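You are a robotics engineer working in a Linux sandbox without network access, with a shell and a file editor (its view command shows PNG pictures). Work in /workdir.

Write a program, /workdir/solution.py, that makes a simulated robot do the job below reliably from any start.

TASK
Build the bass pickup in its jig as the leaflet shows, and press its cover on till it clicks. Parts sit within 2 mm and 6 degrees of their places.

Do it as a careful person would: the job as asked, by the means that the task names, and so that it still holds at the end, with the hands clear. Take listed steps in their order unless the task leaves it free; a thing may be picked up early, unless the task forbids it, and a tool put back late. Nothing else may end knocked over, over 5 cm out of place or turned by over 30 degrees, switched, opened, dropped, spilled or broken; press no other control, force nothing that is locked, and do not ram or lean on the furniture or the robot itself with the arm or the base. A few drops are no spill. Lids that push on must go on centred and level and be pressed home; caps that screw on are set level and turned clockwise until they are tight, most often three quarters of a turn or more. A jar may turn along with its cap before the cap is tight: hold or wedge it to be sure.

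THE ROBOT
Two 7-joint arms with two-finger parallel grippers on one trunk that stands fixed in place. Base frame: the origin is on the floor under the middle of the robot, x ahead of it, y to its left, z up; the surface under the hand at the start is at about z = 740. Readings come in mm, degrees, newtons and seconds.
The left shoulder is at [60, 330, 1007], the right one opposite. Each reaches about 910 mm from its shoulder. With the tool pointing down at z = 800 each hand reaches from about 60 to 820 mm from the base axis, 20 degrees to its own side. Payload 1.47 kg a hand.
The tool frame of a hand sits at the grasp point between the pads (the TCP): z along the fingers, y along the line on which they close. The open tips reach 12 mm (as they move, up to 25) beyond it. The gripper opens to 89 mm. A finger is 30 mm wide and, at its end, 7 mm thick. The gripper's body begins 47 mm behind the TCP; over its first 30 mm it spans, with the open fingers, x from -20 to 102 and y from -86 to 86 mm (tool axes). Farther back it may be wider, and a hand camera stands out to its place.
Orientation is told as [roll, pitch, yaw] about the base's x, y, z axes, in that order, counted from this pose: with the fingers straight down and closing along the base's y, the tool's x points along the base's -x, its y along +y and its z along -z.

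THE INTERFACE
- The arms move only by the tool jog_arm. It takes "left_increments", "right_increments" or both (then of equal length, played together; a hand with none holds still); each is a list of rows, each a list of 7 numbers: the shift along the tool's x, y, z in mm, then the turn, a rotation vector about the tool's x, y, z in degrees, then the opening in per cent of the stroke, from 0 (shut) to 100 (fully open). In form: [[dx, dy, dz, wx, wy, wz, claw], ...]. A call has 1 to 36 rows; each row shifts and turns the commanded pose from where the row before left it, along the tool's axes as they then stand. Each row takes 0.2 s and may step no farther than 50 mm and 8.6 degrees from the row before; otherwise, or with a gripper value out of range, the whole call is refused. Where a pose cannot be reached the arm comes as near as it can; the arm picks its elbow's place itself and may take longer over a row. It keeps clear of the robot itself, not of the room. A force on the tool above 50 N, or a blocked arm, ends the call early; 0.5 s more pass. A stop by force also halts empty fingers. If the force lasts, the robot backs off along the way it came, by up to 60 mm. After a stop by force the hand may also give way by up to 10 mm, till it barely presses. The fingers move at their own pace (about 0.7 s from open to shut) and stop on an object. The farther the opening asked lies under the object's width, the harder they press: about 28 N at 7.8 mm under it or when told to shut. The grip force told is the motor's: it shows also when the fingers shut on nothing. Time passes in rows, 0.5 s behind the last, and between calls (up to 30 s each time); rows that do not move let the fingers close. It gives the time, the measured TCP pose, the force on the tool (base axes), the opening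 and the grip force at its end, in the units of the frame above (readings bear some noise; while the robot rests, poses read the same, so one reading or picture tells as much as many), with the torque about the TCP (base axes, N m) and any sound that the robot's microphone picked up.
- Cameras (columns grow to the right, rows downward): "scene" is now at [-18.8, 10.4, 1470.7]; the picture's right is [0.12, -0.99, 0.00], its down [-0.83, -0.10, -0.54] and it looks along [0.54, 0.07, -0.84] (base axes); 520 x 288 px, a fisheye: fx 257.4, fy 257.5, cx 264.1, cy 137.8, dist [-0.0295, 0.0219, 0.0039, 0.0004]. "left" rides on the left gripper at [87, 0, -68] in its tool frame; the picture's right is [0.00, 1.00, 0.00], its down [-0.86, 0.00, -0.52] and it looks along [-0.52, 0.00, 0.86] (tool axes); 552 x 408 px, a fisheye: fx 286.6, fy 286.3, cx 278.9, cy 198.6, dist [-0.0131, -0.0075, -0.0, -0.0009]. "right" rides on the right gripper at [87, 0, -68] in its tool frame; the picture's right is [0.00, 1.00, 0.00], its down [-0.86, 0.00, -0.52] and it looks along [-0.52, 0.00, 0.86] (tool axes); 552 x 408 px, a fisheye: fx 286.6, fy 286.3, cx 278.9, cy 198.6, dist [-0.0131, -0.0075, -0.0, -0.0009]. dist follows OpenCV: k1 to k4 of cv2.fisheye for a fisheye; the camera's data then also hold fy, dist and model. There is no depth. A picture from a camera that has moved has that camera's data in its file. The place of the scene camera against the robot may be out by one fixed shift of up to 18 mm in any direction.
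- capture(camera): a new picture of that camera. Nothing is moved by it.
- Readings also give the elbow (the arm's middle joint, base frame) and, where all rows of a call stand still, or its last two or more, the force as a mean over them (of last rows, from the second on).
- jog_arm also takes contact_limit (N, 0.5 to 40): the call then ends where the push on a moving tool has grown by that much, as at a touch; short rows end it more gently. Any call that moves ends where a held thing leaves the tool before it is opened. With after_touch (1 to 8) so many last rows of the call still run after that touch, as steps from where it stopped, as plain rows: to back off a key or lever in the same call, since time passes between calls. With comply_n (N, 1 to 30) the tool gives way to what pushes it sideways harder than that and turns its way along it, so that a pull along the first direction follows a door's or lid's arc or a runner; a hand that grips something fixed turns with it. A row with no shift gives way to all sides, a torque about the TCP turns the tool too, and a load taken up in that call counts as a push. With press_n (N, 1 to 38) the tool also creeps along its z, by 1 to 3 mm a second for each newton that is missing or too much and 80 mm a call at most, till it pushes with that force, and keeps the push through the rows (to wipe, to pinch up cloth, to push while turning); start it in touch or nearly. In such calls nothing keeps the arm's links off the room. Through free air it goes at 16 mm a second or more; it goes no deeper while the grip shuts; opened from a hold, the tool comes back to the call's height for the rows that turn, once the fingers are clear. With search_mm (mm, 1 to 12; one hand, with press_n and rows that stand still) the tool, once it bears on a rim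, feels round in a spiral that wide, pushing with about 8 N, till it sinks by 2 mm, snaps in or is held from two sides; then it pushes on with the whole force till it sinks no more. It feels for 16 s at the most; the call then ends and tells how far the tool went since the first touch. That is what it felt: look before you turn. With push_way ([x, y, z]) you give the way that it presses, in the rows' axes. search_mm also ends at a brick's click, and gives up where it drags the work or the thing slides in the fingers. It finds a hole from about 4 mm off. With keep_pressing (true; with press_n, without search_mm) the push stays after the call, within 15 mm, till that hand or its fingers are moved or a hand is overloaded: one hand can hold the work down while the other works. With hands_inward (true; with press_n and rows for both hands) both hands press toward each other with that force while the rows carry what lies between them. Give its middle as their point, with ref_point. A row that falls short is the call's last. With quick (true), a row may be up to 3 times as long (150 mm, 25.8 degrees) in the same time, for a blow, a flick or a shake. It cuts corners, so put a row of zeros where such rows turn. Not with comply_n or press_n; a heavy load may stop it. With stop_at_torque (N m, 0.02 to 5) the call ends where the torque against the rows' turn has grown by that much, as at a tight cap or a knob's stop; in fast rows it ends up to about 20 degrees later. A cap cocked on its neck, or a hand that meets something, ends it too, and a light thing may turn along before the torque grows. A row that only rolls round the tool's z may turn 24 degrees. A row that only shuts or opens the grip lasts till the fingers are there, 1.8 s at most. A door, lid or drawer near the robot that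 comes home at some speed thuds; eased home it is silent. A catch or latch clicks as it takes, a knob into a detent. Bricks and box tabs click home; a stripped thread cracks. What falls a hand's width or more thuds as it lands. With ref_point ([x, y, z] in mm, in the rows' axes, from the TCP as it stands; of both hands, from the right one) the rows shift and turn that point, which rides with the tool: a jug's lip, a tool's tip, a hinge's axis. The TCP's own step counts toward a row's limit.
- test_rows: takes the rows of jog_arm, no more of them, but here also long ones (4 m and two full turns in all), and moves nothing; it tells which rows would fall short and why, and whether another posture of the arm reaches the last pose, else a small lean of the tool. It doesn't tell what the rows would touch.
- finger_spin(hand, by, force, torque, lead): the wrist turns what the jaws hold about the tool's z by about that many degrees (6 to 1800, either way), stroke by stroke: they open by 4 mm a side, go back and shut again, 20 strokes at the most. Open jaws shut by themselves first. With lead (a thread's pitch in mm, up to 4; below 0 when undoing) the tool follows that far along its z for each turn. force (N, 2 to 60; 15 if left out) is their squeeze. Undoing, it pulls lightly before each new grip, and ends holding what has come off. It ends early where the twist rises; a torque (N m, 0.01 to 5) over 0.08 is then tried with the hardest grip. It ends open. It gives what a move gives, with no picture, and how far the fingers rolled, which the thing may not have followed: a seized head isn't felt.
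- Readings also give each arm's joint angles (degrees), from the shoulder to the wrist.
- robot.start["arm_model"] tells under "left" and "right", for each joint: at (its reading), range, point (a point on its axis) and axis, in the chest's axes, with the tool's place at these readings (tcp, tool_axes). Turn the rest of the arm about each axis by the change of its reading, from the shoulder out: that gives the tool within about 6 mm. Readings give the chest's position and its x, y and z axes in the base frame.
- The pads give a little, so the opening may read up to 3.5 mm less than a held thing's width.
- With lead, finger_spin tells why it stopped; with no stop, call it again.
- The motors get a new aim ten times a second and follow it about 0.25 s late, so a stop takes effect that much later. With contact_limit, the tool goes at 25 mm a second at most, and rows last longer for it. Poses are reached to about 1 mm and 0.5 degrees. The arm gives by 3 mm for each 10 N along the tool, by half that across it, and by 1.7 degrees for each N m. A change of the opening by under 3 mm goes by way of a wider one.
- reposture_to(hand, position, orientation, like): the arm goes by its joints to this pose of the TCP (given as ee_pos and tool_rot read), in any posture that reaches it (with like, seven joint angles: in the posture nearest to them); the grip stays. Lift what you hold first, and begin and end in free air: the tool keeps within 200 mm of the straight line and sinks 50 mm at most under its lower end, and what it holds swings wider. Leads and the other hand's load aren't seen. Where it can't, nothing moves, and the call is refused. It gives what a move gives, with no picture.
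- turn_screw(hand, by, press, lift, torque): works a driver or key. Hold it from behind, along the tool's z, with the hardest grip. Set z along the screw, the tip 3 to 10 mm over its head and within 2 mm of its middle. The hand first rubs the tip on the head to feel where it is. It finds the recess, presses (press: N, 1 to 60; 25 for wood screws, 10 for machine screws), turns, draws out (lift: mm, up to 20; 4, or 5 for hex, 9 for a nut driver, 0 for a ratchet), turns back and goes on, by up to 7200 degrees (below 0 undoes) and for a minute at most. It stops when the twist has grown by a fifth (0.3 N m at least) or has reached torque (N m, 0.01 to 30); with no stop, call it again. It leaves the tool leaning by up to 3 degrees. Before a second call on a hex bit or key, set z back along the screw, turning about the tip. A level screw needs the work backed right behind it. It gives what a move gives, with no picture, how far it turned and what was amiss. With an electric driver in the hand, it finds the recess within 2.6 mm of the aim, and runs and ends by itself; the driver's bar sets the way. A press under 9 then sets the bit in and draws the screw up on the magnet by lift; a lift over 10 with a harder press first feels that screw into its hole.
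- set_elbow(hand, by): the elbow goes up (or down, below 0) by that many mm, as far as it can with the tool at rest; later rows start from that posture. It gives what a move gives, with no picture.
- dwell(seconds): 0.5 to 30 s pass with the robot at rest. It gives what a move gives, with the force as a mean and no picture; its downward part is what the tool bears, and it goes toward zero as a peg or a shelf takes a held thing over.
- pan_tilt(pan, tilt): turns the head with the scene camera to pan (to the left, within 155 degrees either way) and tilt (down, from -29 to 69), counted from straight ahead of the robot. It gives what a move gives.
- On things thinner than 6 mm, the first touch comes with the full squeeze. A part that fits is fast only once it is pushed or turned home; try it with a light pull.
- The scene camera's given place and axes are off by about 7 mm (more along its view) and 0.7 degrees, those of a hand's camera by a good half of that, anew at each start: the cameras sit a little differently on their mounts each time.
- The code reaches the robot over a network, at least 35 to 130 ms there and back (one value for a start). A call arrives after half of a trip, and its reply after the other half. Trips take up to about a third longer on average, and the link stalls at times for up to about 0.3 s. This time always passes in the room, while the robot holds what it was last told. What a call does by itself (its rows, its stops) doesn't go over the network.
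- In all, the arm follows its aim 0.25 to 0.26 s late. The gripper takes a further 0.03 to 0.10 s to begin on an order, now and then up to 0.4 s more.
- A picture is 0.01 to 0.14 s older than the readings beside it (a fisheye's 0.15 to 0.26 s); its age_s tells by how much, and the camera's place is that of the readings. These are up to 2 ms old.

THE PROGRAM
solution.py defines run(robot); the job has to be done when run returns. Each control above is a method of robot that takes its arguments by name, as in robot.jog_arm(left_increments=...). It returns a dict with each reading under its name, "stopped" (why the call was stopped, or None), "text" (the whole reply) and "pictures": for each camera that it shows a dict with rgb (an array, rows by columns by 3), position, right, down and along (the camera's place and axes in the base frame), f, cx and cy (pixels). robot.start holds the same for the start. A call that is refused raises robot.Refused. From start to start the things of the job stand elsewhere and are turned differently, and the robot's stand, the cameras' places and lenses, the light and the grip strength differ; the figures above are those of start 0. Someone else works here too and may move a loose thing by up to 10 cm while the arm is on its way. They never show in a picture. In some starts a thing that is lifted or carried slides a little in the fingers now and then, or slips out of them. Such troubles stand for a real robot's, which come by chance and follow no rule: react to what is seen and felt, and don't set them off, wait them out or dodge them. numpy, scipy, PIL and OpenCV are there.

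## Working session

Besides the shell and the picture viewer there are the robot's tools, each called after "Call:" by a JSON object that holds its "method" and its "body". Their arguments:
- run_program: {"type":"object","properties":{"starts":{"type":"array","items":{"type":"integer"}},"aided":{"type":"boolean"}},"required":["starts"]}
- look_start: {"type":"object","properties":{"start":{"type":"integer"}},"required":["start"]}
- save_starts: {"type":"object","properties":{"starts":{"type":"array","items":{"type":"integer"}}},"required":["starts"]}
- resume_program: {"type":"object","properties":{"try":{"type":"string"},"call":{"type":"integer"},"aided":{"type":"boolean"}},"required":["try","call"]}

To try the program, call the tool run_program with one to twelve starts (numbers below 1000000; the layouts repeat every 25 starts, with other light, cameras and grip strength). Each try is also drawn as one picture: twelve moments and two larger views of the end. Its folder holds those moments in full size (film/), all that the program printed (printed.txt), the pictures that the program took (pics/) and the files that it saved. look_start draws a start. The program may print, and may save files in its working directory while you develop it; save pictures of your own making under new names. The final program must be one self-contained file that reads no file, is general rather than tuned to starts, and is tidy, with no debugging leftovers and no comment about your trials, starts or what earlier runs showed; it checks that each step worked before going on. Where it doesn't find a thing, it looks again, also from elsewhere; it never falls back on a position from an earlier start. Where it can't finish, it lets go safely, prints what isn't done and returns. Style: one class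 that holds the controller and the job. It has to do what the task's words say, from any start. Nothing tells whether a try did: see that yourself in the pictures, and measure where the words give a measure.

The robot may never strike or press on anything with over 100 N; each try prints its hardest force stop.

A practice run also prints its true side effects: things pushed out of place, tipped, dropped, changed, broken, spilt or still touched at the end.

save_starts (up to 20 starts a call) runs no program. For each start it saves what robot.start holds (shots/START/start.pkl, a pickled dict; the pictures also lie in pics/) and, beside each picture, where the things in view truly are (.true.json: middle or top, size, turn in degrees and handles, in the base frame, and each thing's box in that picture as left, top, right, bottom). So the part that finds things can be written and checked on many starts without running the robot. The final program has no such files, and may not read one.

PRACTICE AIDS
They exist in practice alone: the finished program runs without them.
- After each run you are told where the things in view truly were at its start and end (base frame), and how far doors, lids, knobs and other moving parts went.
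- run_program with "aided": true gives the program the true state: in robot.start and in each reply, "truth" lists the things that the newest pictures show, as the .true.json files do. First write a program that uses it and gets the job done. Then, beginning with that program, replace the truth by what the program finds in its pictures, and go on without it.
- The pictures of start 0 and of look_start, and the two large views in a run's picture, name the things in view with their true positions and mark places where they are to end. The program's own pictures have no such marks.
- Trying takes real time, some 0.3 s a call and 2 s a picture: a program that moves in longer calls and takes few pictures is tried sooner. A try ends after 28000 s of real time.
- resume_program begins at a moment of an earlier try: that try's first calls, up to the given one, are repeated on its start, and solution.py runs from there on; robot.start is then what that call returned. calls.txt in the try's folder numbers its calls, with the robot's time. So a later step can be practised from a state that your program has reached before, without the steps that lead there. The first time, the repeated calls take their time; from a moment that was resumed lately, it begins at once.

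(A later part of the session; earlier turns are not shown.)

```bash
cd /workdir; cat src/d_vision.py
```

```text
    # ------------------------------------------------------------------ seeing

    def look(self, hand):
        self.call("dwell", seconds=.5)
        return self.view(hand, self.robot.capture(camera=hand)["pictures"][hand], self.pose(hand), self.opening(hand))

    def view(self, hand, picture, pose, opening):
        light = ((picture["rgb"] / 255.) ** 2.2).astype("f4")
        return Record(hand=hand, lens=picture, tool=pose, opening=opening, light=light,
                      table_blue=np.percentile(np.log(light[::4, ::4] + .004) @ COLOUR_AXES[1], 92))

    def camera(self, view):
        return view.tool @ self.mount[view.hand]

    def project(self, view, points):
        """Pixels of points that are given in the camera's frame."""
        lens = view.lens
        radius = np.hypot(points[..., 0], points[..., 1]) + 1e-9
        angle = np.arctan2(radius, points[..., 2])
        scale = angle * np.polyval([*lens["dist"][::-1], 1], np.minimum(angle, 1.3) ** 2) / radius
        return points[..., :2] * scale[..., None] * (lens["f"], lens["fy"]) + (lens["cx"], lens["cy"])

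    def in_sight(self, view, points):
        """Which points (camera frame) lie in the picture, and neither behind the gripper nor behind the jig."""
        pixels, size = self.project(view, points), np.array(view.light.shape[1::-1])
        seen = (abs(pixels - size / 2) < size / 2 - 5).all(-1) & (norm(pixels - size / 2, axis=-1) < .52 * size[0])
        mount = self.mount[view.hand]
        rays = points @ mount[:3, :3].T
        seen &= rays[..., 2] > -.4 * rays[..., 0]
        gap, tip = view.opening / 2, fingertip(view.opening)
        for side in (-1, 1):
            for corners in (((-17, gap + .5, -70), (17, gap + 17, tip + 2)), ((-25, gap, -70), (25, 90, tip - 36))):
                seen &= passes(mount, points, np.multiply(corners, (1, side, 1)))
        if self.jig:
            eye = inv(self.jig[view.hand]) @ self.camera(view)
            seen &= passes(eye, points, [(-75, -56, -30), (75, 44, 3)]) | (apply(eye, points)[..., 2] > -5)
        return seen

    def trace(self, view, edges, pose, reach):
        """Seeks each edge point of a model across its edge, within reach pixels.

        Returns the points that should show (own and camera frame), how their pixels move across the edge
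        with a shift in the camera's frame, and how far off the edges were found (nan: not found).
        """
        relative = inv(self.camera(view)) @ pose
        toward = (inv(relative)[:3, 3] - edges[:, :3]) * (1, 1, edges[:, 5].any())
        facing = (toward * edges[:, 3:6]).sum(1) / norm(toward, axis=1)
        points = apply(relative, edges[:, :3])
        steep = norm(np.cross(edges[:, 6:9] @ relative[:3, :3].T, points), axis=1) > .2 * norm(points, axis=1)
        shown = (facing > edges[:, -2]) & (facing < edges[:, -1]) & steep & self.in_sight(view, points)
        edges, points = edges[shown], points[shown]
        if not shown.any():
            return points, points, points, np.zeros(0)
        pixels = self.project(view, points)
        slopes = (self.project(view, points[:, None] + .01 * np.eye(3)) - pixels[:, None]) / .01
        outward, along = (np.einsum("nk,nkp->np", edges[:, i:i + 3] @ relative[:3, :3].T, slopes) for i in (3, 6))
        along /= norm(along, axis=1, keepdims=True)
        across = along[:, ::-1] * (-1, 1)
        across *= np.sign((across * outward).sum(1, keepdims=True))
        steps = np.arange(-reach - 2, reach + 2.1, .25)
        probes = (pixels[:, None] + steps[:, None] * across[:, None])
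        profile = sum(cv2.remap(view.light, (probes + side * along[:, None]).astype("f4"), None, cv2.INTER_CUBIC)
                      for side in (-.7, 0, .7)) / 3
        tint = abs(view.table_blue - np.log(profile.clip(0) + .004) @ COLOUR_AXES[1] - GREY)
        profile = np.dstack([profile / (profile.mean(1, keepdims=True) + .004) @ COLOUR_AXES.T, tint])
        rise = 4 * gaussian_filter1d((profile * edges[:, None, 9:12]).sum(2), 2, order=1)
        peaks = (rise > np.roll(rise, 1, 1)) & (rise >= np.roll(rise, -1, 1)) & (abs(steps) <= reach)
        best = np.argmax(peaks * rise * (1 - .5 * (steps / reach) ** 2), 1).clip(1, len(steps) - 2)
        before, peak, after = (rise[np.arange(len(best)), best + i] for i in (-1, 0, 1))
        offset = steps[best] + .125 * (before - after) / np.minimum(before - 2 * peak + after, -1e-9)
        offset[(peak < .025) | (abs(offset) > reach)] = np.nan
        return edges[:, :3], points, np.einsum("nkp,np->nk", slopes, across), offset

    def fit(self, views, edges, guess, spread, reaches=(6, 4, 2.5, 1.5, 1.5), calibrate=False):
        """The pose at which a thing's edges match the views, and the share of its edges that do.

        spread tells how far it may be from guess (3 shifts, 3 turns, in its own frame).
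        With calibrate, the camera's mount is fitted too.
        """
        hand, pose = views[0].hand, guess
        spread = np.r_[spread, (4, 4, 4, 1, 1, 1) if calibrate else (1e-6,) * 6] * np.tile([1] * 3 + [np.pi / 180] * 3, 2)
        mount = self.mount[hand]
        for reach in reaches:
            rows, offsets = [], []
            for view in views:
                own, points, slope, offset = self.trace(view, edges, pose, reach)
                turned = slope @ (inv(self.camera(view)) @ pose)[:3, :3]
                rows.append(np.c_[turned, np.cross(own, turned), -slope, -np.cross(points, slope)] * spread)
                offsets.append(offset)
            rows, offsets = np.vstack(rows), np.concatenate(offsets)
            found = np.isfinite(offsets)
            rows, change = rows[found], np.zeros(12)
            strayed = np.r_[untwist(inv(guess) @ pose), untwist(inv(mount) @ self.mount[hand])] / spread
            for scale in (reach, reach / 3, reach / 5, reach / 5):
                weights = 2 / (1 + ((offsets[found] - rows @ change) / scale) ** 2)
                change = np.linalg.solve(rows.T * weights @ rows + np.eye(12), rows.T * weights @ offsets[found] - strayed)
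            pose = pose @ twist((change * spread)[:6])
            if calibrate:
                self.mount[hand] = self.mount[hand] @ twist((change * spread)[6:])
        near = np.maximum(.6, .4 * norm(rows[:, :3] / spread[:3], axis=1))
        return pose, (abs(offsets[found] - rows @ change) < near).sum() / max(len(offsets), 20)

    def slopes(self, views, corner, cell, size, z):
        """A map of the plane at height z, merged from the views: where and which way its colours change."""
        spots = np.meshgrid(*[low + cell * (np.arange(count // 4) * 4 + 1.5) for low, count in zip(corner, size)], [z])
        spots = np.stack(spots, -1)[:, :, 0]
        field, weights = np.zeros((6, size[1], size[0]), "f4"), .01
        for view in views:
            points = apply(inv(self.camera(view)), spots)
            weight = self.in_sight(view, points) * np.exp(-(norm(spots - self.camera(view)[:3, 3], axis=-1) ** 2
                                                            - (self.camera(view)[2, 3] - z) ** 2) / 130 ** 2)
            weight, pixels = (cv2.resize(a.astype("f4"), size) for a in (weight, self.project(view, points)))
            light = cv2.GaussianBlur(view.light, (0, 0), .5 * cell)
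            colours = np.log(cv2.remap(light, pixels, None, cv2.INTER_LINEAR) + .004) @ COLOUR_AXES.T.astype("f4")
            tint = abs(view.table_blue - colours[..., 1] - GREY).astype("f4")
            for i, colour in enumerate((colours[..., 0], colours[..., 1], tint)):
                dx, dy = (cv2.Sobel(colour, -1, *way, scale=1 / 8) for way in ((1, 0), (0, 1)))
                field[2 * i:2 * i + 2] += np.array([dx, dy]) * (weight / np.sqrt(dx * dx + dy * dy + .008))
            weights = weights + weight
        return field / weights

    def seek(self, views, kind, edges, foot):
        """Rough poses, best first, of things of a kind that stand at the height foot."""
        model = SHAPES[kind]
        nadirs = np.array([self.camera(view)[:2, 3] for view in views])
        cell, corner = max(1.5, model.size[0] / 50), nadirs.min(0) - 200
        width, height = (4 * int(extent / cell / 4) for extent in nadirs.max(0) + 200 - corner)
        edges = edges[abs(edges[:, 2] - model.face) < 3]
        half = int(norm(edges[:, :2], axis=1).max() / cell) + 1
        field = np.pad(self.slopes(views, corner, cell, (width, height), foot + model.face), [(0, 0)] + [(half, half)] * 2)
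        edges = edges[::1 + len(edges) // 90]
        best, yaws = np.zeros((2, height, width), "f4")
        for yaw in model.yaws:
            turn, score = frame(yaw=yaw)[:2, :2].T, np.zeros_like(best)
            places = np.round(edges[:, :2] @ turn / cell).astype(int) + half
            shares = (edges[:, 9:12, None] * (edges[:, 3:5] @ turn)[:, None]).reshape(-1, 6) / abs(edges[:, 9:12]).sum()
            for i, channel in np.argwhere(shares):
                x, y = places[i]
                cv2.scaleAdd(field[channel, y:y + height, x:x + width], shares[i, channel], score, score)
            yaws[score > best], best = yaw, np.maximum(best, score)
        peaks = np.argwhere((best == cv2.dilate(best, np.ones((9, 9)))) & (best > .25))
        return [(frame((*(corner + cell * np.array([x, y])), foot), yaws[y, x]), best[y, x])
                for y, x in sorted(peaks, key=lambda peak: -best[tuple(peak)])]

    def colours(self, view, points):
        """The logarithm of the colour at some points."""
        pixels = self.project(view, apply(inv(self.camera(view)), points)).astype("f4")
        return np.log(cv2.remap(view.light, pixels[None], None, cv2.INTER_LINEAR)[0] + .004)

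    def warmth(self, view, points):
        """How much warmer than the table's the colour at some points is."""
        return view.table_blue - self.colours(view, points) @ COLOUR_AXES[1]

    def showing(self, views, pose, count=2):
        """The views that show a place best."""
        views = [view for view in views if self.in_sight(view, apply(inv(self.camera(view)), pose[:3, 3]))]
        return sorted(views, key=lambda view: apart(self.camera(view), pose))[:count]

    def has_colour(self, view, item):
        model = SHAPES[item.kind]
        face = [(x * model.size[0], y * model.size[1], model.face) for x in (-.22, 0, .22) for y in (-.3, .3)]
        return (abs(self.warmth(view, apply(item.pose, face)) - model.warmth) < .4).mean() >= .5

    def looks_like(self, view, item):
        """Whether a part has its colour; the bar must also be dark, and a fallen pole gleam from end to end."""
        def brightness(points):
            return self.colours(view, apply(item.pose, points)) @ COLOUR_AXES[0]

        if item.kind == "fallen pole":
            ray = apply(inv(item.pose), self.camera(view)[:3, 3])
            ray /= norm(ray[1:])
            across, crest = np.array([0, ray[2], -ray[1]]), ray * (0, 4.5, 4.5) + (0, 0, 4.75)
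            points = [crest + (x, 0, 0) + y * across for x in (-16, -8, -4, 0, 4, 8, 16) for y in np.linspace(-4, 4, 9)]
            bright = brightness(points).reshape(7, 9)
            gleam = bright[:, 2:-2].max(1)
            grey = abs(self.warmth(view, apply(item.pose, points)) - GREY).reshape(7, 9)[:, 2:-2] < .4
            return (grey[1:-1].mean() > .8 and np.ptp(gleam[1:-1]) < .6
                    and np.median(gleam[1:-1, None] - bright[1:-1, ::8], 0).min() > .3
                    and all(gleam[i] < gleam[3] - .5 or grey[i].mean() < .5 for i in (0, -1)))
        model = SHAPES[item.kind]
        top = np.array([(x, y * model.size[1], model.face) for x in range(-28, 29, 7) for y in (-.2, 0, .2)])
        if item.kind == "fallen coil":
            return np.median(self.warmth(view, apply(item.pose, top))) > COPPER
        if "bar" in item.kind:
            top = top[self.in_sight(view, apply(inv(self.camera(view)) @ item.pose, top))]
            dark = np.median(brightness(rectangle(80, 37, 3, BRIGHTER)[:, :3])) - .5
            return len(top) > 12 and (
                (brightness(top) < dark) & (abs(self.warmth(view, apply(item.pose, top)) - GREY) < .3)).mean() > .8
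        return self.has_colour(view, item)

    def stands_free(self, view, item):
        """Whether enough table shows round a thing of a plain shape to tell it from a shadow or a glint."""
        around = rectangle(*SHAPES[item.kind].size[:2] + 14, 0, BLUER)[:, :3]
        return (self.warmth(view, apply(item.pose, around)) < .35).mean() >= {"pole": .2, "bar": .7}.get(item.kind, 0)

    def find(self, views, kind, count, others, foot, on=None):
        """Up to count things of a kind that stand at the height foot, clear of the others and perhaps on a thing."""
        found, model = [], SHAPES[kind]
        places = ((pose, score) for pose, score in self.seek(views, kind, model.edges, foot)
                  if all(beside(other, pose[:3, 3]) > 2 for other in found + others)
                  and (not on or beside(on, pose[:3, 3]) < 2)
                  and (not self.jig or abs(pose[1, 3] - self.jig["left"][1, 3]) < BENCH))
        for pose, score in islice(places, count + 12):
            near = [views] if kind == "leaflet" else [[view] for view in self.showing(views, raised(pose, model.face))]
            for shown in near:
                fitted, match = self.fit(shown, model.edges, pose, model.spread)
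                item = thing(kind, fitted)
                if match * score > model.least and (not model.warmth or self.has_colour(shown[0], item)
                                                    and (on or self.stands_free(shown[0], item))):
                    found.append(thing(kind, level(fitted)))
                    break
            if len(found) == count:
                break
        return found

    def rests(self, item, others):
        """Whether a part could lie as it seems to: neither inside of the other things nor afloat over them."""
        table, points = self.table("left"), points_of(others)
        under = [face_of(other)[2, 3] - 3 * (other.kind in ("jig", "baseplate")) for other in others
                 if beside(other, item.pose[:3, 3]) < -3
                 and not (item.kind in ("pole", "cover") and other.kind in ("coil", "pole"))]
        support = points[beside(item, points) < 3, 2].max(initial=table)
        return (item.pose[2, 2] > .6 and item.pose[2, 3] > max(under + [table - 2]) - 2.5
                and table - 4 < corners_of(item)[:, 2].min() < support + 4)

    def search(self, views, kind, others, count):
        """Parts of a kind that lie anyhow, as after a fall, each with how well it matches in count views."""
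        twins = [face_of(other)[:3, 3] for other in others if other.kind in kind]
        face, spread, places, found = frame((0, 0, SHAPES[kind].face)), ASTRAY[kind], [], []
        looks = LOOKS[kind] if kind == "bar" else LOOKS[kind][-1:]
        for view, dz in product(views, (0, 10, 20, 30, 40)):
            eye = self.camera(view)[:3, 3]
            for pose, score in self.seek([view], kind, SEATED[kind], self.table(view.hand) + dz)[:20]:
                ray = (pose @ face)[:3, 3] - eye
                if (all(norm(np.cross(ray, twin - eye)) > 7 * norm(ray) for twin in twins)
                        and self.looks_like(view, thing(kind, pose))):
                    places.append((score - min(apart(pose, self.lost), 200) / 1000, view, pose))
        slants = [(0, 0)] + [(0, s * 15) for s in (-1, 1) if spread[3] > 5] + [(s * 15, 0) for s in (-1, 1) if spread[4] > 5]
        for score, view, pose in sorted(places, key=lambda place: -place[0])[:30]:
            shown = self.showing([other for other in views if other.hand == view.hand], pose @ face, count)
            for edges, slant in product(looks, slants * (len(shown) > 1)):
                guess = self.fit([view], edges, pose @ face @ frame((0, 0, 0), 0, *slant) @ inv(face), spread)[0]
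                fitted, match = self.fit(shown, edges, guess, spread, (8, 6, 4, 2.5, 1.5, 1.5))
                item = thing(kind, fitted, astray=True)
                if (match > (.62 if kind == "pole" else .45) and self.rests(item, others)
                        and sum(self.looks_like(other, item) for other in shown) >= max(2, len(shown) / 2)):
                    found.append((match, item))
        return found
```

```bash
cd /workdir; cat src/e_plan.py
```

```text
    # ------------------------------------------------------------------ knowing the table

    def table(self, hand):
        return self.jig[hand][2, 3] - JIG_FLOOR

    def viewpoint(self, hand, spot, turn=0., lean=12.):
        """The tool pose that puts the camera at spot, leaning outward as far as the reach demands."""
        bearing = heading(np.subtract(spot, SHOULDER[hand]))
        for outward in range(0, 41, 5):
            pose = frame(yaw=bearing, pitch=-outward) @ tool((0, 0, 0), 180 + turn, lean)
            pose = shifted(pose, spot - (pose @ self.mount[hand])[:3, 3])
            pose = raised(pose, max(0, TABLE + 80 - pose[2, 3]))
            if self.in_reach(hand, pose):
                return pose

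    def look_from(self, hand, spots):
        views = []
        for spot in spots:
            pose = self.viewpoint(hand, *spot)
            if pose is not None:
                self.travel(hand, self.drawn_in(hand, pose), STROKE)
                views.append(self.look(hand))
        return views

    def look_round(self, place, hand=None):
        """Close views of a place from all round."""
        hand = hand or min(HANDS, key=lambda hand: norm(place[:3, 3] - SHOULDER[hand]))
        radial = frame((*place[:2, 3], TABLE + JIG_FLOOR + 10), heading(place[:3, 3] - SHOULDER[hand]))
        return self.look_from(hand, [(apply(radial, spot), turn, lean) for spot, turn, lean in ROUND_VIEWS])

    def find_jig(self):
        """Finds the jig, and calibrates both hand cameras on it."""
        for hand, x, y in (("left", 660, 40), ("right", 660, -120), ("left", 660, 220), ("left", 520, 40)):
            views = self.look_from(hand, [((x, y, TABLE + 280),)])
            found = self.find(views, "jig", 1, [], TABLE + JIG_FLOOR)
            if found:
                break
        else:
            raise Setback("the jig is not to be seen")
        rough, jigs = found[0].pose, {}
        for hand in (hand, HANDS[hand == "left"]):
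            radial = frame(rough[:3, 3], heading(rough[:3, 3] - SHOULDER[hand]))
            views = self.look_from(hand, [(apply(radial, spot), turn, lean)
                                          for spot, turn, lean in [((30, 0, 210), 0, 5)] + ROUND_VIEWS])
            rough, match = self.fit(views, SHAPES["jig"].edges, rough, (10, 10, 5, .05, .05, 3),
                                    (24, 16, 12, 8, 5, 3, 2, 1.5, 1.5), calibrate=True)
            if match < .6:
                raise Setback("the jig does not show clearly")
            jigs[hand] = rough
        self.jig = jigs

    def survey(self):
        """Looks over the table and notes all that stands on it; once more from elsewhere if a part is missing."""
        wanted, views = sorted(kind for kind, _ in self.todo), []
        rounds = {"left": ((-110, 90), (-110, 280), (70, 280), (70, 90)),
                  "right": ((-110, -70), (-110, -260), (70, -260), (70, -70))}
        for dx, dy in ((0, 0), (-60, 75)):
            for hand in sorted(HANDS, key=self.parked.get):
                spots = [self.jig[hand][:3, 3] + (x + dx, y + dy * np.sign(y), 240) for x, y in rounds[hand]]
                views += self.look_from(hand, [(spot, 0, lean) for spot, lean in zip(spots, (12, 12, 25, 25))])
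            self.things, self.surveyed = self.identify(views, wanted), views
            if wanted == sorted(item.kind for item in self.things if item.kind in PARTS):
                break
        kind = self.todo[0][0]
        if self.tries > 1:            # a part that has given trouble may not stand as it seems to
            self.things = [item for item in self.things if item.kind != kind or apart(item.pose, self.lost) > 6]
        if sum(item.kind == kind for item in self.things) < wanted.count(kind):
            self.things += self.find_stray(kind)

    def find_stray(self, kind):
        """Seeks from close by a part that does not stand on the table: where it was lost, then wherever it may be."""
        def matches(views, count):
            found = [entry for form in PARTS if kind in form for entry in self.search(views, form, others, count)]
            return sorted(found, key=lambda entry: -entry[0])

        def places():
            if self.lost[2, 3] > 0:
                yield self.lost
            yield from (item.pose for _, item in matches(self.surveyed, 2))

        others, visited, best = self.standing(), [], (.55, None)
        aside = self.chance.uniform(-20, 20, 3) * (self.tries > 2)
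        for place in places():
            if len(visited) < 5 and all(apart(place, other) > 30 for other in visited):
                visited.append(place)
                best = max([best] + matches(self.look_round(shifted(place, aside)), 4), key=lambda entry: entry[0])
                if best[0] > .72:
                    break
        return [self.settled(best[1], others)] if best[1] else []

    def settled(self, item, others):
        """A part that seems to lie level, set exactly on what bears it."""
        points, bottom, table = points_of(others), item.pose[2, 3], self.table("left")
        support = points[(beside(item, points) < 0) & (points[:, 2] < bottom + 3), 2].max(initial=table)
        doubt = 3 if support == table or item.kind == "fallen pole" else 1.8 * (item.kind != "baseplate")
        if abs(bottom - support) < doubt and tilt(item.pose) < 4:
            item.pose = raised(level(item.pose), support - bottom)
        return item

    def identify(self, views, wanted):
        table, things = self.table("left"), [thing("jig", self.jig["left"])]
        for kind in ("holder", "cover", "baseplate", "rest", "coil", "pole", "bar"):
            count = wanted.count(kind) if kind in PARTS else 1
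            for rest in [item for item in things if item.kind == "rest" and kind == "bar" and count]:
                bars = self.find(views, kind, 1, [], table + 14, rest)
                things, count = things + bars, count - len(bars)
            if count:
                things += self.find(views, kind, count, things, table)
        return things + self.find(views, "leaflet", 1, [], table)

    def still_there(self, view, item):
        """Corrects a thing's pose from a new view, if it is still about where it was."""
        for edges in LOOKS[item.kind]:
            pose, match = self.fit([view], edges, item.pose, STANDING)
            if match > (.45 if item.astray else .65):
                item.pose = raised(pose, (item.pose[2, 3] - pose[2, 3]) / 2)
                return True
        return "pole" in item.kind and self.has_colour(view, item)

    # ------------------------------------------------------------------ planning

    def standing(self):
        """All the things, and the seated parts too."""
        return self.things + [thing(item.kind, self.jig["left"] @ item.pose) for item in self.built]

    def obstacles(self, item, things=None):
        """The points of the other things that the gripper could meet at a thing."""
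        points = points_of([other for other in things or self.standing() if other is not item])
        high = points[:, 2] > item.pose[2, 3] + 40
        return points[norm(points[:, :2] - item.pose[:2, 3], axis=1) < np.where(high, 230, 125)]

    def lowest(self, pose, opening):
        """The height of the fingers' lowest corner."""
        corners = list(product((-13, 13), (-opening / 2 - 5, opening / 2 + 5), [fingertip(opening)]))
        return apply(pose, corners)[:, 2].min()

    def clearance(self, pose, opening, obstacles):
        """The least gap between the gripper (pads, their ribs, body) and the obstacles."""
        x, y, z = apply(inv(pose), obstacles).T
        gap, tip = opening / 2, fingertip(max(opening - 6, 0))
        return min(np.max([abs(x - middle) - length, abs(y) - width, z - end], 0).min(initial=99)
                   for middle, length, width, end in ((0, 15, gap + 7, tip), (0, 8.5, gap + 14, tip - 6.5), (31, 81, 90, -42)))

    def stance(self, hand, poses, opening, obstacles):
        """Of some tool poses, the cost and the pose of the easiest and safest; the cost is inf if none will do."""
        best = np.inf, None
        for pose in poses:
            bottom = min(self.lowest(pose, opening) + 1.5, apply(pose, GRIPPER_BODY)[:, 2].min() - 8)
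            if bottom > self.table(hand) and self.in_reach(hand, pose):
                gap = self.clearance(pose, opening, obstacles)
                cost = 12 / max(min(gap, 8), .1) + (self.wrist_turn(hand, pose) / 90) ** 2
                if gap > .9 and cost < best[0]:
                    best = cost, pose
        return best

    def grips(self, kind):
        """The ways to hold a part, best first: their cost, and the part's pose in the tool's frame.

        After setbacks, chance has a say, so that a grip that fails is not tried over and over.
        """
        part, grips = PARTS[kind], [(0, RIGHTING)] * (kind == "fallen pole")
        for tips, lean, shift, yaw in product(part.tips, part.leans, part.shifts, part.across):
            length, width = SHAPES[kind].size[:2][::-1 if yaw else 1]
            if abs(shift) < length / 2 + 11.5:
                pads = frame((shift + lean / 16, 0, -fingertip(width)))
                cost = tips - part.tips[0] + lean / 6 + 3 * (shift / max(part.shifts)) ** 2 + abs(shift) / 10
                grips.append((cost + 6 * (width > 60) + 3 * max(self.tries - 2, 0) * self.chance.random(),
                              inv(tool((0, 0, tips), yaw, lean) @ pads)))
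        return sorted(grips, key=lambda grip: grip[0])

    def stance_at(self, hand, item, held, obstacles, margin=6.):
        """The cost and the tool pose of taking a part, or of putting it down."""
        poses = [item.pose @ frame(yaw=turn) @ inv(held) for turn in PARTS[item.kind].turns]
        return self.stance(hand, poses, grip_width(item.kind, held) + margin, obstacles)

    def seating(self, hand, kind, seat, held):
        """The cost of seating a held part, and the part's pose then."""
        part, width, jig = PARTS[kind], SHAPES[kind].size[1], self.jig[hand]
        sunk = raised(seat, part.caught - seat[2, 3])
        if grip_width(kind, held) > width or self.lowest(sunk @ inv(held), width) < max(part.floor + 1, 3.5):
            return np.inf, None
        poses = [jig @ raised(sunk, 3) @ frame(yaw=turn) @ inv(held) for turn in part.turns]
        cost, pose = self.stance(hand, poses, width + 6, self.obstacles(thing(kind, jig @ sunk), [
            item for item in self.things if not item.astray]))
        return cost, None if pose is None else raised(pose @ held, seat[2, 3] - part.caught - 3)

    def plan(self, item, seat):
        """The best way to take a part, or None. It is direct if the same grip serves to seat it, or to stand it up.

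        A tilted part is met squarely, or else with upright fingers that level it as they shut.
        """
        best, obstacles, slope = None, self.obstacles(item), np.radians(tilt(item.pose))
        for (cost, held), hand, upright in product(self.grips(item.kind), HANDS, (False, True)[:1 + (slope > .1)]):
            if best and best.cost < cost + 3:
                break
            target = thing(item.kind, level(unrolled(item))) if upright else item
            margin = 6 + upright * SHAPES[item.kind].face * slope
            taking, pose = self.stance_at(hand, target, held, obstacles, margin)
            if pose is not None:
                held = inv(pose) @ unrolled(item) if upright else held
                if "fallen" in item.kind:
                    seating = 0 if held is RIGHTING else np.inf
                else:
                    seating = self.seating(hand, item.kind, seat, held)[0]
                total = cost + taking + min(seating, 50) + self.parked[hand] + 6 * upright
                if not best or total < best.cost:
                    best = Record(item=item, hand=hand, held=held, pose=pose, margin=margin, cost=total,
                                  direct=seating < np.inf)
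        return best

    def room(self, item, others):
        """The gap between a level thing and the nearest of some others' points."""
        heights = others[:, 2] - item.pose[2, 3]
        return beside(item, others[(heights > -.5) & (heights < 40)]).min(initial=99)

    def bare(self, item):
        """Whether the last survey showed nothing but table where a thing would stand."""
        views = self.showing(self.surveyed, item.pose)
        points = apply(item.pose, SHAPES[item.kind].corners[::2] * 1.2 + np.sign(SHAPES[item.kind].corners[::2]) * 10)
        return bool(views) and (self.warmth(views[0], np.vstack([points, item.pose[:3, 3]])) < .45).all()
```

```bash
cd /workdir; cat src/f_job.py src/final.py
```

```text
    # ------------------------------------------------------------------ handling

    def come_over(self, hand, item, pose, opening):
        """Brings the tool over a pose at a thing, looking on the way whether that is still there."""
        top = max(self.table(hand) + 32, corners_of(item)[:, 2].max() + 7)
        self.lost = item.pose
        for dz, gap in ((TRAVEL_Z - pose[2, 3], STROKE), (top - self.lowest(pose, opening), opening)):
            before = item.pose
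            self.travel(hand, lifted(pose, dz), gap)
            if not self.still_there(self.look(hand), item):
                raise Setback(f"the {item.kind} is no longer where it was")
            pose = level(item.pose) @ inv(level(before)) @ pose
        return pose

    def take(self, plan):
        """Grips a part and lifts it."""
        item, hand, width = plan.item, plan.hand, grip_width(plan.item.kind, plan.held)
        grasp = self.come_over(hand, item, plan.pose, width + plan.margin)
        if self.clearance(grasp, width + plan.margin, self.obstacles(item)) < 0:
            raise Setback(f"there is no room for the fingers at the {item.kind}")
        self.go(hand, lifted(grasp, self.aim[hand][2, 3] - grasp[2, 3] - 4), step=3)
        if self.feel(hand, grasp, step=1.5):
            if self.pose(hand)[2, 3] > grasp[2, 3] + (2.5 if item.astray else 1.2):
                raise Setback(f"the fingers met something beside the {item.kind}")
            self.move(hand, raised(self.aim[hand], .5), rest=0)
        self.set_fingers(hand, 0)
        if not width - 4.5 < self.opening(hand) < width + 1.5:
            self.set_fingers(hand, max(width, self.opening(hand)) + 6)
            raise Setback(f"the fingers missed the {item.kind}")
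        held = inv(self.pose(hand)) @ grasp @ plan.held
        held[1, 3] = plan.held[1, 3]
        self.things = [other for other in self.things if other is not item]
        self.load = Record(kind=item.kind, hand=hand, pose=held, origin=self.pose(hand) @ held)
        self.go(hand, raised(self.aim[hand], 6), step=2, rest=0)

    def see_load(self):
        """Looks how the part lies in the fingers, where it can slide and swivel between the pads."""
        load, view = self.load, self.look(self.load.hand)
        pinch, expected = frame((0, 0, fingertip(self.opening(load.hand)) - 3)), view.tool @ load.pose
        if load.kind == "pole":
            guesses, spread = [raised(expected, -dz) for dz in (0, 3, 6)], (1, 1, 1.2, 1, 1, .5)
        else:
            guesses, spread = [view.tool @ pinch @ frame((x, 0, z), pitch=swivel) @ inv(pinch) @ load.pose for x, z, swivel
                               in product((0, -4, 4, -8, 8), (0, 3, 6), (0, -7, 7, -15, 15))], (1.5, .3, .8, 1, 3, .5)
        best = 0, None
        for guess in guesses:
            pose, match = self.fit([view], HELD[load.kind], guess, spread)
            if match > best[0] + .1:
                best = match, pose
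            if match > .65:
                break
        match, pose = best
        if match < .5:
            raise Setback(f"the {load.kind} does not show in the fingers")
        if load.kind == "pole":
            # Its distance from the camera does not show, so a larger shift is taken for a slide downward.
            ray = pose[:3, 3] - self.camera(view)[:3, 3]
            ray /= norm(ray[:2])
            away = (pose - expected)[:2, 3] @ ray[:2]
            pose = shifted(pose, ray * (np.clip(away, -.6, .6) - away))
        load.pose = inv(view.tool) @ pose

    def let_go(self):
        hand, width = self.load.hand, grip_width(self.load.kind, self.load.pose)
        self.set_fingers(hand, width + 6)
        self.load = None
        self.go(hand, lifted(self.aim[hand], 12), step=3, rest=0)

    def free_spot(self, seat, rest):
        """Where the held part may go on the table, rest telling how it meets it: the thing and the tool pose there.

        It must have room, and lie so that it can go on from there; failing that it goes back where it was.
        """
        load, hand, others = self.load, self.load.hand, points_of(self.things)
        spots = sorted(product((-100, -125, -150, -175), range(-270, 241, 30)),
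                       key=lambda spot: abs(spot[0] + 125) + abs(self.jig[hand][1, 3] + spot[1]))
        for gap, (x, y), yaw in product((35, 25, 12)[load.kind not in ON_EDGE:], spots, (90, 45, 135, 0, 180)):
            item = thing(load.kind, frame(self.jig[hand][:3, 3] + (x, y, -JIG_FLOOR), yaw), "fallen" in load.kind)
            if self.room(item, others) > gap and self.bare(item):
                pose = self.stance_at(hand, thing(item.kind, item.pose @ rest), load.pose, self.obstacles(item))[1]
                if pose is not None and (load.kind in ON_EDGE or getattr(self.plan(item, seat), "direct", False)):
                    return item, pose
        return thing(load.kind, load.origin, True), load.origin @ inv(load.pose)

    def put_down(self, seat):
        """Sets the held part on the table. One that stood on its edge is set down aslant, so that it sinks flat."""
        load, hand = self.load, self.load.hand
        aslant = load.kind in ON_EDGE and grip_width(load.kind, load.pose) < 60
        item, pose = self.free_spot(seat, ASLANT if aslant else np.eye(4))
        self.travel(hand, lifted(pose, 14))
        if self.feel(hand, lifted(pose, -5), 2):
            self.move(hand, raised(self.aim[hand], .3), rest=0)
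        self.let_go()
        if aslant:
            self.survey()
        else:
            self.things.append(item)

    def slide(self, item, goals):
        """Slides a part, under the shut fingers, through some level poses. Returns the hand that did it."""
        model, options = SHAPES[item.kind], []
        own = apply(item.pose, model.solid[model.solid[:, 2] > model.face + 5])
        obstacles, way = np.vstack([self.obstacles(item), own]), goals[-1][:3, 3] - item.pose[:3, 3]
        asides = [aside for aside in (0, -5, 5, -8.5, 8.5) if abs(aside) < model.size[1] / 2 + 3.5]
        for hand, lean, along, aside in product(HANDS, (0, 10, 20, 28), (0, -.2, .2), asides):
            spot, tip = (along * model.size[0], aside, 2), frame((13 * (lean > 0), 0, -fingertip(0)))
            poses = [level(face_of(item)) @ tool(spot, turn, lean) @ tip for turn in range(0, 360, 15)]
            cost, pose = self.stance(hand, [pose for pose in poses if self.in_reach(hand, shifted(pose, way))],
                                     0, obstacles)
            if pose is not None:
                options.append((cost + lean / 5 + abs(aside) ** 2 / 25 + 20 * abs(along), hand, pose))
        if not options:
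            raise Setback(f"the {item.kind} is out of the fingers' reach")
        _, hand, pose = min(options, key=lambda option: option[0])
        pose = self.come_over(hand, item, pose, 0)
        self.go(hand, raised(pose, 3 + tilt(item.pose) / 3), step=3)
        self.feel(hand, raised(pose, -9), 2)
        touch = inv(level(item.pose)) @ self.aim[hand]
        self.move(hand, rest=3, press_n=5)
        touch[2, 3] = self.aim[hand][2, 3] - item.pose[2, 3]
        self.move(hand, *[raised(goal, item.pose[2, 3] - goal[2, 3]) @ touch for goal in goals], step=2, press_n=5)
        self.rise(hand)
        return hand

    def drag(self, item, seat):
        """Slides a part that cannot be gripped to where it can."""
        flat = raised(level(item.pose), max(corners_of(item)[:, 2].min(), self.table("left")) - item.pose[2, 3])
        things, self.things = self.things, [other for other in self.things if other is not item]
        others, ways = points_of(self.standing()), []
        least = min(self.room(thing(item.kind, flat), others), 4) - .5
        for bearing in range(0, 360, 20):
            for distance in range(5, 76, 5):
                way = apply(frame(yaw=bearing), (distance, 0, 0))
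                moved = thing(item.kind, shifted(flat, way))
                if self.room(moved, others) < least:
                    break
                plan = distance % 15 == 0 and self.plan(moved, seat)
                if plan:
                    ways.append((plan.cost + distance / 20, shifted(flat, 1.2 * way)))
        self.things = things
        if not ways:
            raise Setback(f"the {item.kind} is out of the fingers' reach")
        self.slide(item, [min(ways, key=lambda way: way[0])[1]])
        self.survey()

    # ------------------------------------------------------------------ assembling

    def seat_of(self, kind, place):
        """A part's seat in the jig's frame, going by where the parts under it lie."""
        if kind == "pole":
            coil = level(min(self.built[2:4], key=lambda coil: abs(coil.pose[1, 3] - place[1])).pose)
            return frame((*apply(coil, (place[0], 0, 0))[:2], place[2]))
        if self.built:
            plate = level(self.built[0].pose)
            return raised(plate, -plate[2, 3]) @ frame(place)
        return frame(place)

    def off_seat(self, item, seat):
        """How far a part's corners are beside their places, and over them; its pose is in the jig's frame."""
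        corners = np.zeros((1, 3)) if item.kind == "pole" else SHAPES[item.kind].corners[::2]
        off = min((apply(inv(seat) @ item.pose @ frame(yaw=turn), corners) - corners for turn in (0, 180)), key=norm)
        return abs(off[:, :2]).max(), off[:, 2].max()

    def over_wood(self, hand, pose):
        """Shifts a tool pose so that the foot of the held pole shows against the jig's bare margin."""
        jig = self.jig[hand]
        eye, foot = (apply(inv(jig) @ pose, point) for point in (self.mount[hand][:3, 3], self.load.pose[:3, 3]))
        behind = foot + (foot - eye) * (3 - foot[2]) / (foot - eye)[2]
        spot = (63 * np.sign(apply(inv(jig), SHOULDER[hand])[0]), -8, 3)
        return self.drawn_in(hand, shifted(pose, jig[:3, :3] @ (spot - behind)))

    def insert(self, seat):
        """Lowers the held part into its seat, feeling round for the way in, and lets it go."""
        load, hand, kind = self.load, self.load.hand, self.load.kind
        part, jig, width = PARTS[kind], self.jig[hand], SHAPES[kind].size[1]
        goal = self.seating(hand, kind, seat, load.pose)[1]
        if goal is not None:
            hover = raised(goal, part.entry + 10 - seat[2, 3]) @ inv(load.pose)
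            self.travel(hand, self.over_wood(hand, raised(hover, 2)) if kind == "pole" else hover)
            self.see_load()
        if self.seating(hand, kind, seat, load.pose)[1] is None:
            raise Setback(f"the {kind} cannot be seated as it is held")
        pose = goal @ inv(load.pose)
        self.go(hand, raised(pose, part.entry + 10 - seat[2, 3]), step=15)
        end = max(-1, jig[2, 3] + part.floor - self.lowest(pose, width))
        height, reached = part.entry + 3 - seat[2, 3], {}
        for spot in FEELING + [None]:
            enough, spot = (part.sunk, spot) if spot else (part.caught, min(reached, key=reached.get))
            aside = shifted(pose, jig[:3, :3] @ (*spot, 0))
            self.go(hand, raised(aside, height), step=2)
            touched = self.feel(hand, raised(aside, end))
            reached[spot] = (self.pose(hand) @ load.pose)[2, 3] - jig[2, 3]
            if touched:
                self.move(hand, raised(self.aim[hand], .5 if reached[spot] < enough else 3), step=1.5, rest=0)
            if reached[spot] < enough or not touched:
                return self.let_go()
            height = max(reached.values()) + 3 - seat[2, 3]
        raise Setback(f"the {kind} does not go into its seat")

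    def push_home(self, item, seat):
        """Slides a part that has fallen on its seat, or beside it, the rest of the way."""
        goal = self.jig["left"] @ seat
        turn = wrap(heading(item.pose[:3, 0]) - heading(goal[:3, 0]) + 90) < 0
        goal = frame(goal[:3, 3], heading(item.pose[:3, 0])) if item.kind == "pole" else goal @ frame(yaw=180 * turn)
        hand = self.slide(item, [goal @ wiggle for wiggle in WIGGLE])
        self.things = [other for other in self.things if other is not item]
        return hand

    def inspect(self, hand, kind, seat):
        """Looks, if need be from several sides, whether a part is seated; returns its pose in the jig's frame."""
        jig = self.jig[hand]
        spread = {"pole": (.3, .3, 3, .1, .1, .1), "bar": (2, 2, .1, .1, .1, 2)}.get(kind, (2,) * 6)
        self.rise(hand, jig[2, 3] + 65)
        self.set_fingers(hand, STROKE)
        for again in (False, True):
            views = self.look_round(jig @ seat, hand) if again else [self.look(hand)]
            pose, match = self.fit(views, SEATED[kind], jig @ seat, spread)
            item = thing(kind, inv(jig) @ pose)
            aside, over = self.off_seat(item, seat)
            shows = kind != "bar" or self.looks_like(views[0], thing(kind, pose))
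            if shows and match > .45 and aside < 2.5 and over < 2.2:
                return item
        raise Setback(f"the {kind} does not sit in its seat")

    def press_cover(self):
        """Presses on the cover's margins, with rising force, till it clicks."""
        top = level(self.built[-1].pose) @ frame((0, 0, 20 + fingertip(37)))
        options = [(self.stance(hand, [self.jig[hand] @ top @ tool((0, 0, 0), turn) for turn in (0, 180)],
                                37, self.obstacles(thing("cover", self.jig[hand]), self.things)), hand) for hand in HANDS]
        (_, pose), hand = min(options, key=lambda option: option[0][0] + self.parked[option[1]])
        self.travel(hand, raised(pose, 6), 37)
        self.feel(hand, raised(pose, -3))
        for force in (6, 12, 20, 30):
            self.move(hand, rest=6, press_n=force)
            if self.clicked() and force > 10:
                break
        self.rise(hand)
        if not self.clicked():
            raise Setback("the cover does not click")

    def clicked(self):
        return "snap" in self.heard or "click" in self.heard

    # ------------------------------------------------------------------ the job

    def choose(self, items, seat):
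        """The plan for the part that is the easiest to take, or None."""
        best = None
        for plan in filter(None, (self.plan(item, seat) for item in sorted(items, key=lambda item: item.pose[0, 3]))):
            best = plan if not best or plan.cost < best.cost else best
            if best.cost < 9:
                break
        return best

    def step(self):
        """Brings the next part into its seat, or at least to a better place on the table."""
        kind = self.todo[0][0]
        items = [item for item in self.things if kind in item.kind]
        items = [item for item in items if item.astray] or items
        if not items:
            raise Setback(f"the {kind} is not to be seen")
        steps, aside, over = [step for step in self.todo if step[0] == kind], np.inf, np.inf
        if items[0].astray and items[0].kind == kind:
            fallen = thing(kind, inv(self.jig["left"]) @ items[0].pose)
            steps.sort(key=lambda step: self.off_seat(fallen, self.seat_of(*step)))
            aside, over = self.off_seat(fallen, self.seat_of(*steps[0]))
        seat = self.seat_of(*steps[0])
        plan = self.choose(items, seat)
        if (aside < 2.5 and over < 2.2) or (aside < 25 and not plan and kind in ("baseplate", "bar")):
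            hand = self.push_home(items[0], seat)
        elif not plan:
            return self.drag(items[0], seat)
        else:
            self.take(plan)
            if plan.held is RIGHTING:
                self.load.kind, self.load.pose = "pole", self.load.pose @ UPRIGHT
                self.put_down(seat)
                return self.park(plan.hand)
            if not plan.direct:
                return self.put_down(seat)
            hand, self.heard = plan.hand, ""
            self.insert(seat)
        self.built.append(self.inspect(hand, kind, seat))
        self.todo.remove(steps[0])
        self.tries = 0

    def free_hands(self):
        """Takes both arms aside, and puts down what is still held."""
        if self.load:
            hand = self.load.hand
            self.set_fingers(hand, 0)
            self.park(hand)
            if self.load:
                self.put_down(self.seat_of(*self.todo[0]))
        for hand in HANDS:
            self.park(hand)

    def build(self):
        """Works through the leaflet, looking over the table anew after each setback. Tells whether all is done."""
        known = False
        while self.tries < PATIENCE:
            self.tries += 1
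            try:
                if not known:
                    self.free_hands()
                if not self.jig:
                    self.find_jig()
                if not self.todo:
                    self.press_cover()
                    return True
                if not known:
                    self.survey()
                    known = True
                self.step()
            except (Setback, self.robot.Refused) as trouble:
                print("Setback:", trouble)
                known = False
        return False

    def run(self):
        done = self.build()
        for _ in range(3):
            with suppress(Setback, self.robot.Refused):
                self.free_hands()
        if done:
            print("The pickup is built and its cover has clicked.")
        else:
            print("Not done:", ", ".join([f"seating the {kind}" for kind, _ in self.todo] + ["pressing the cover home"]))


def run(robot):
    PickupBuilder(robot).run()
```

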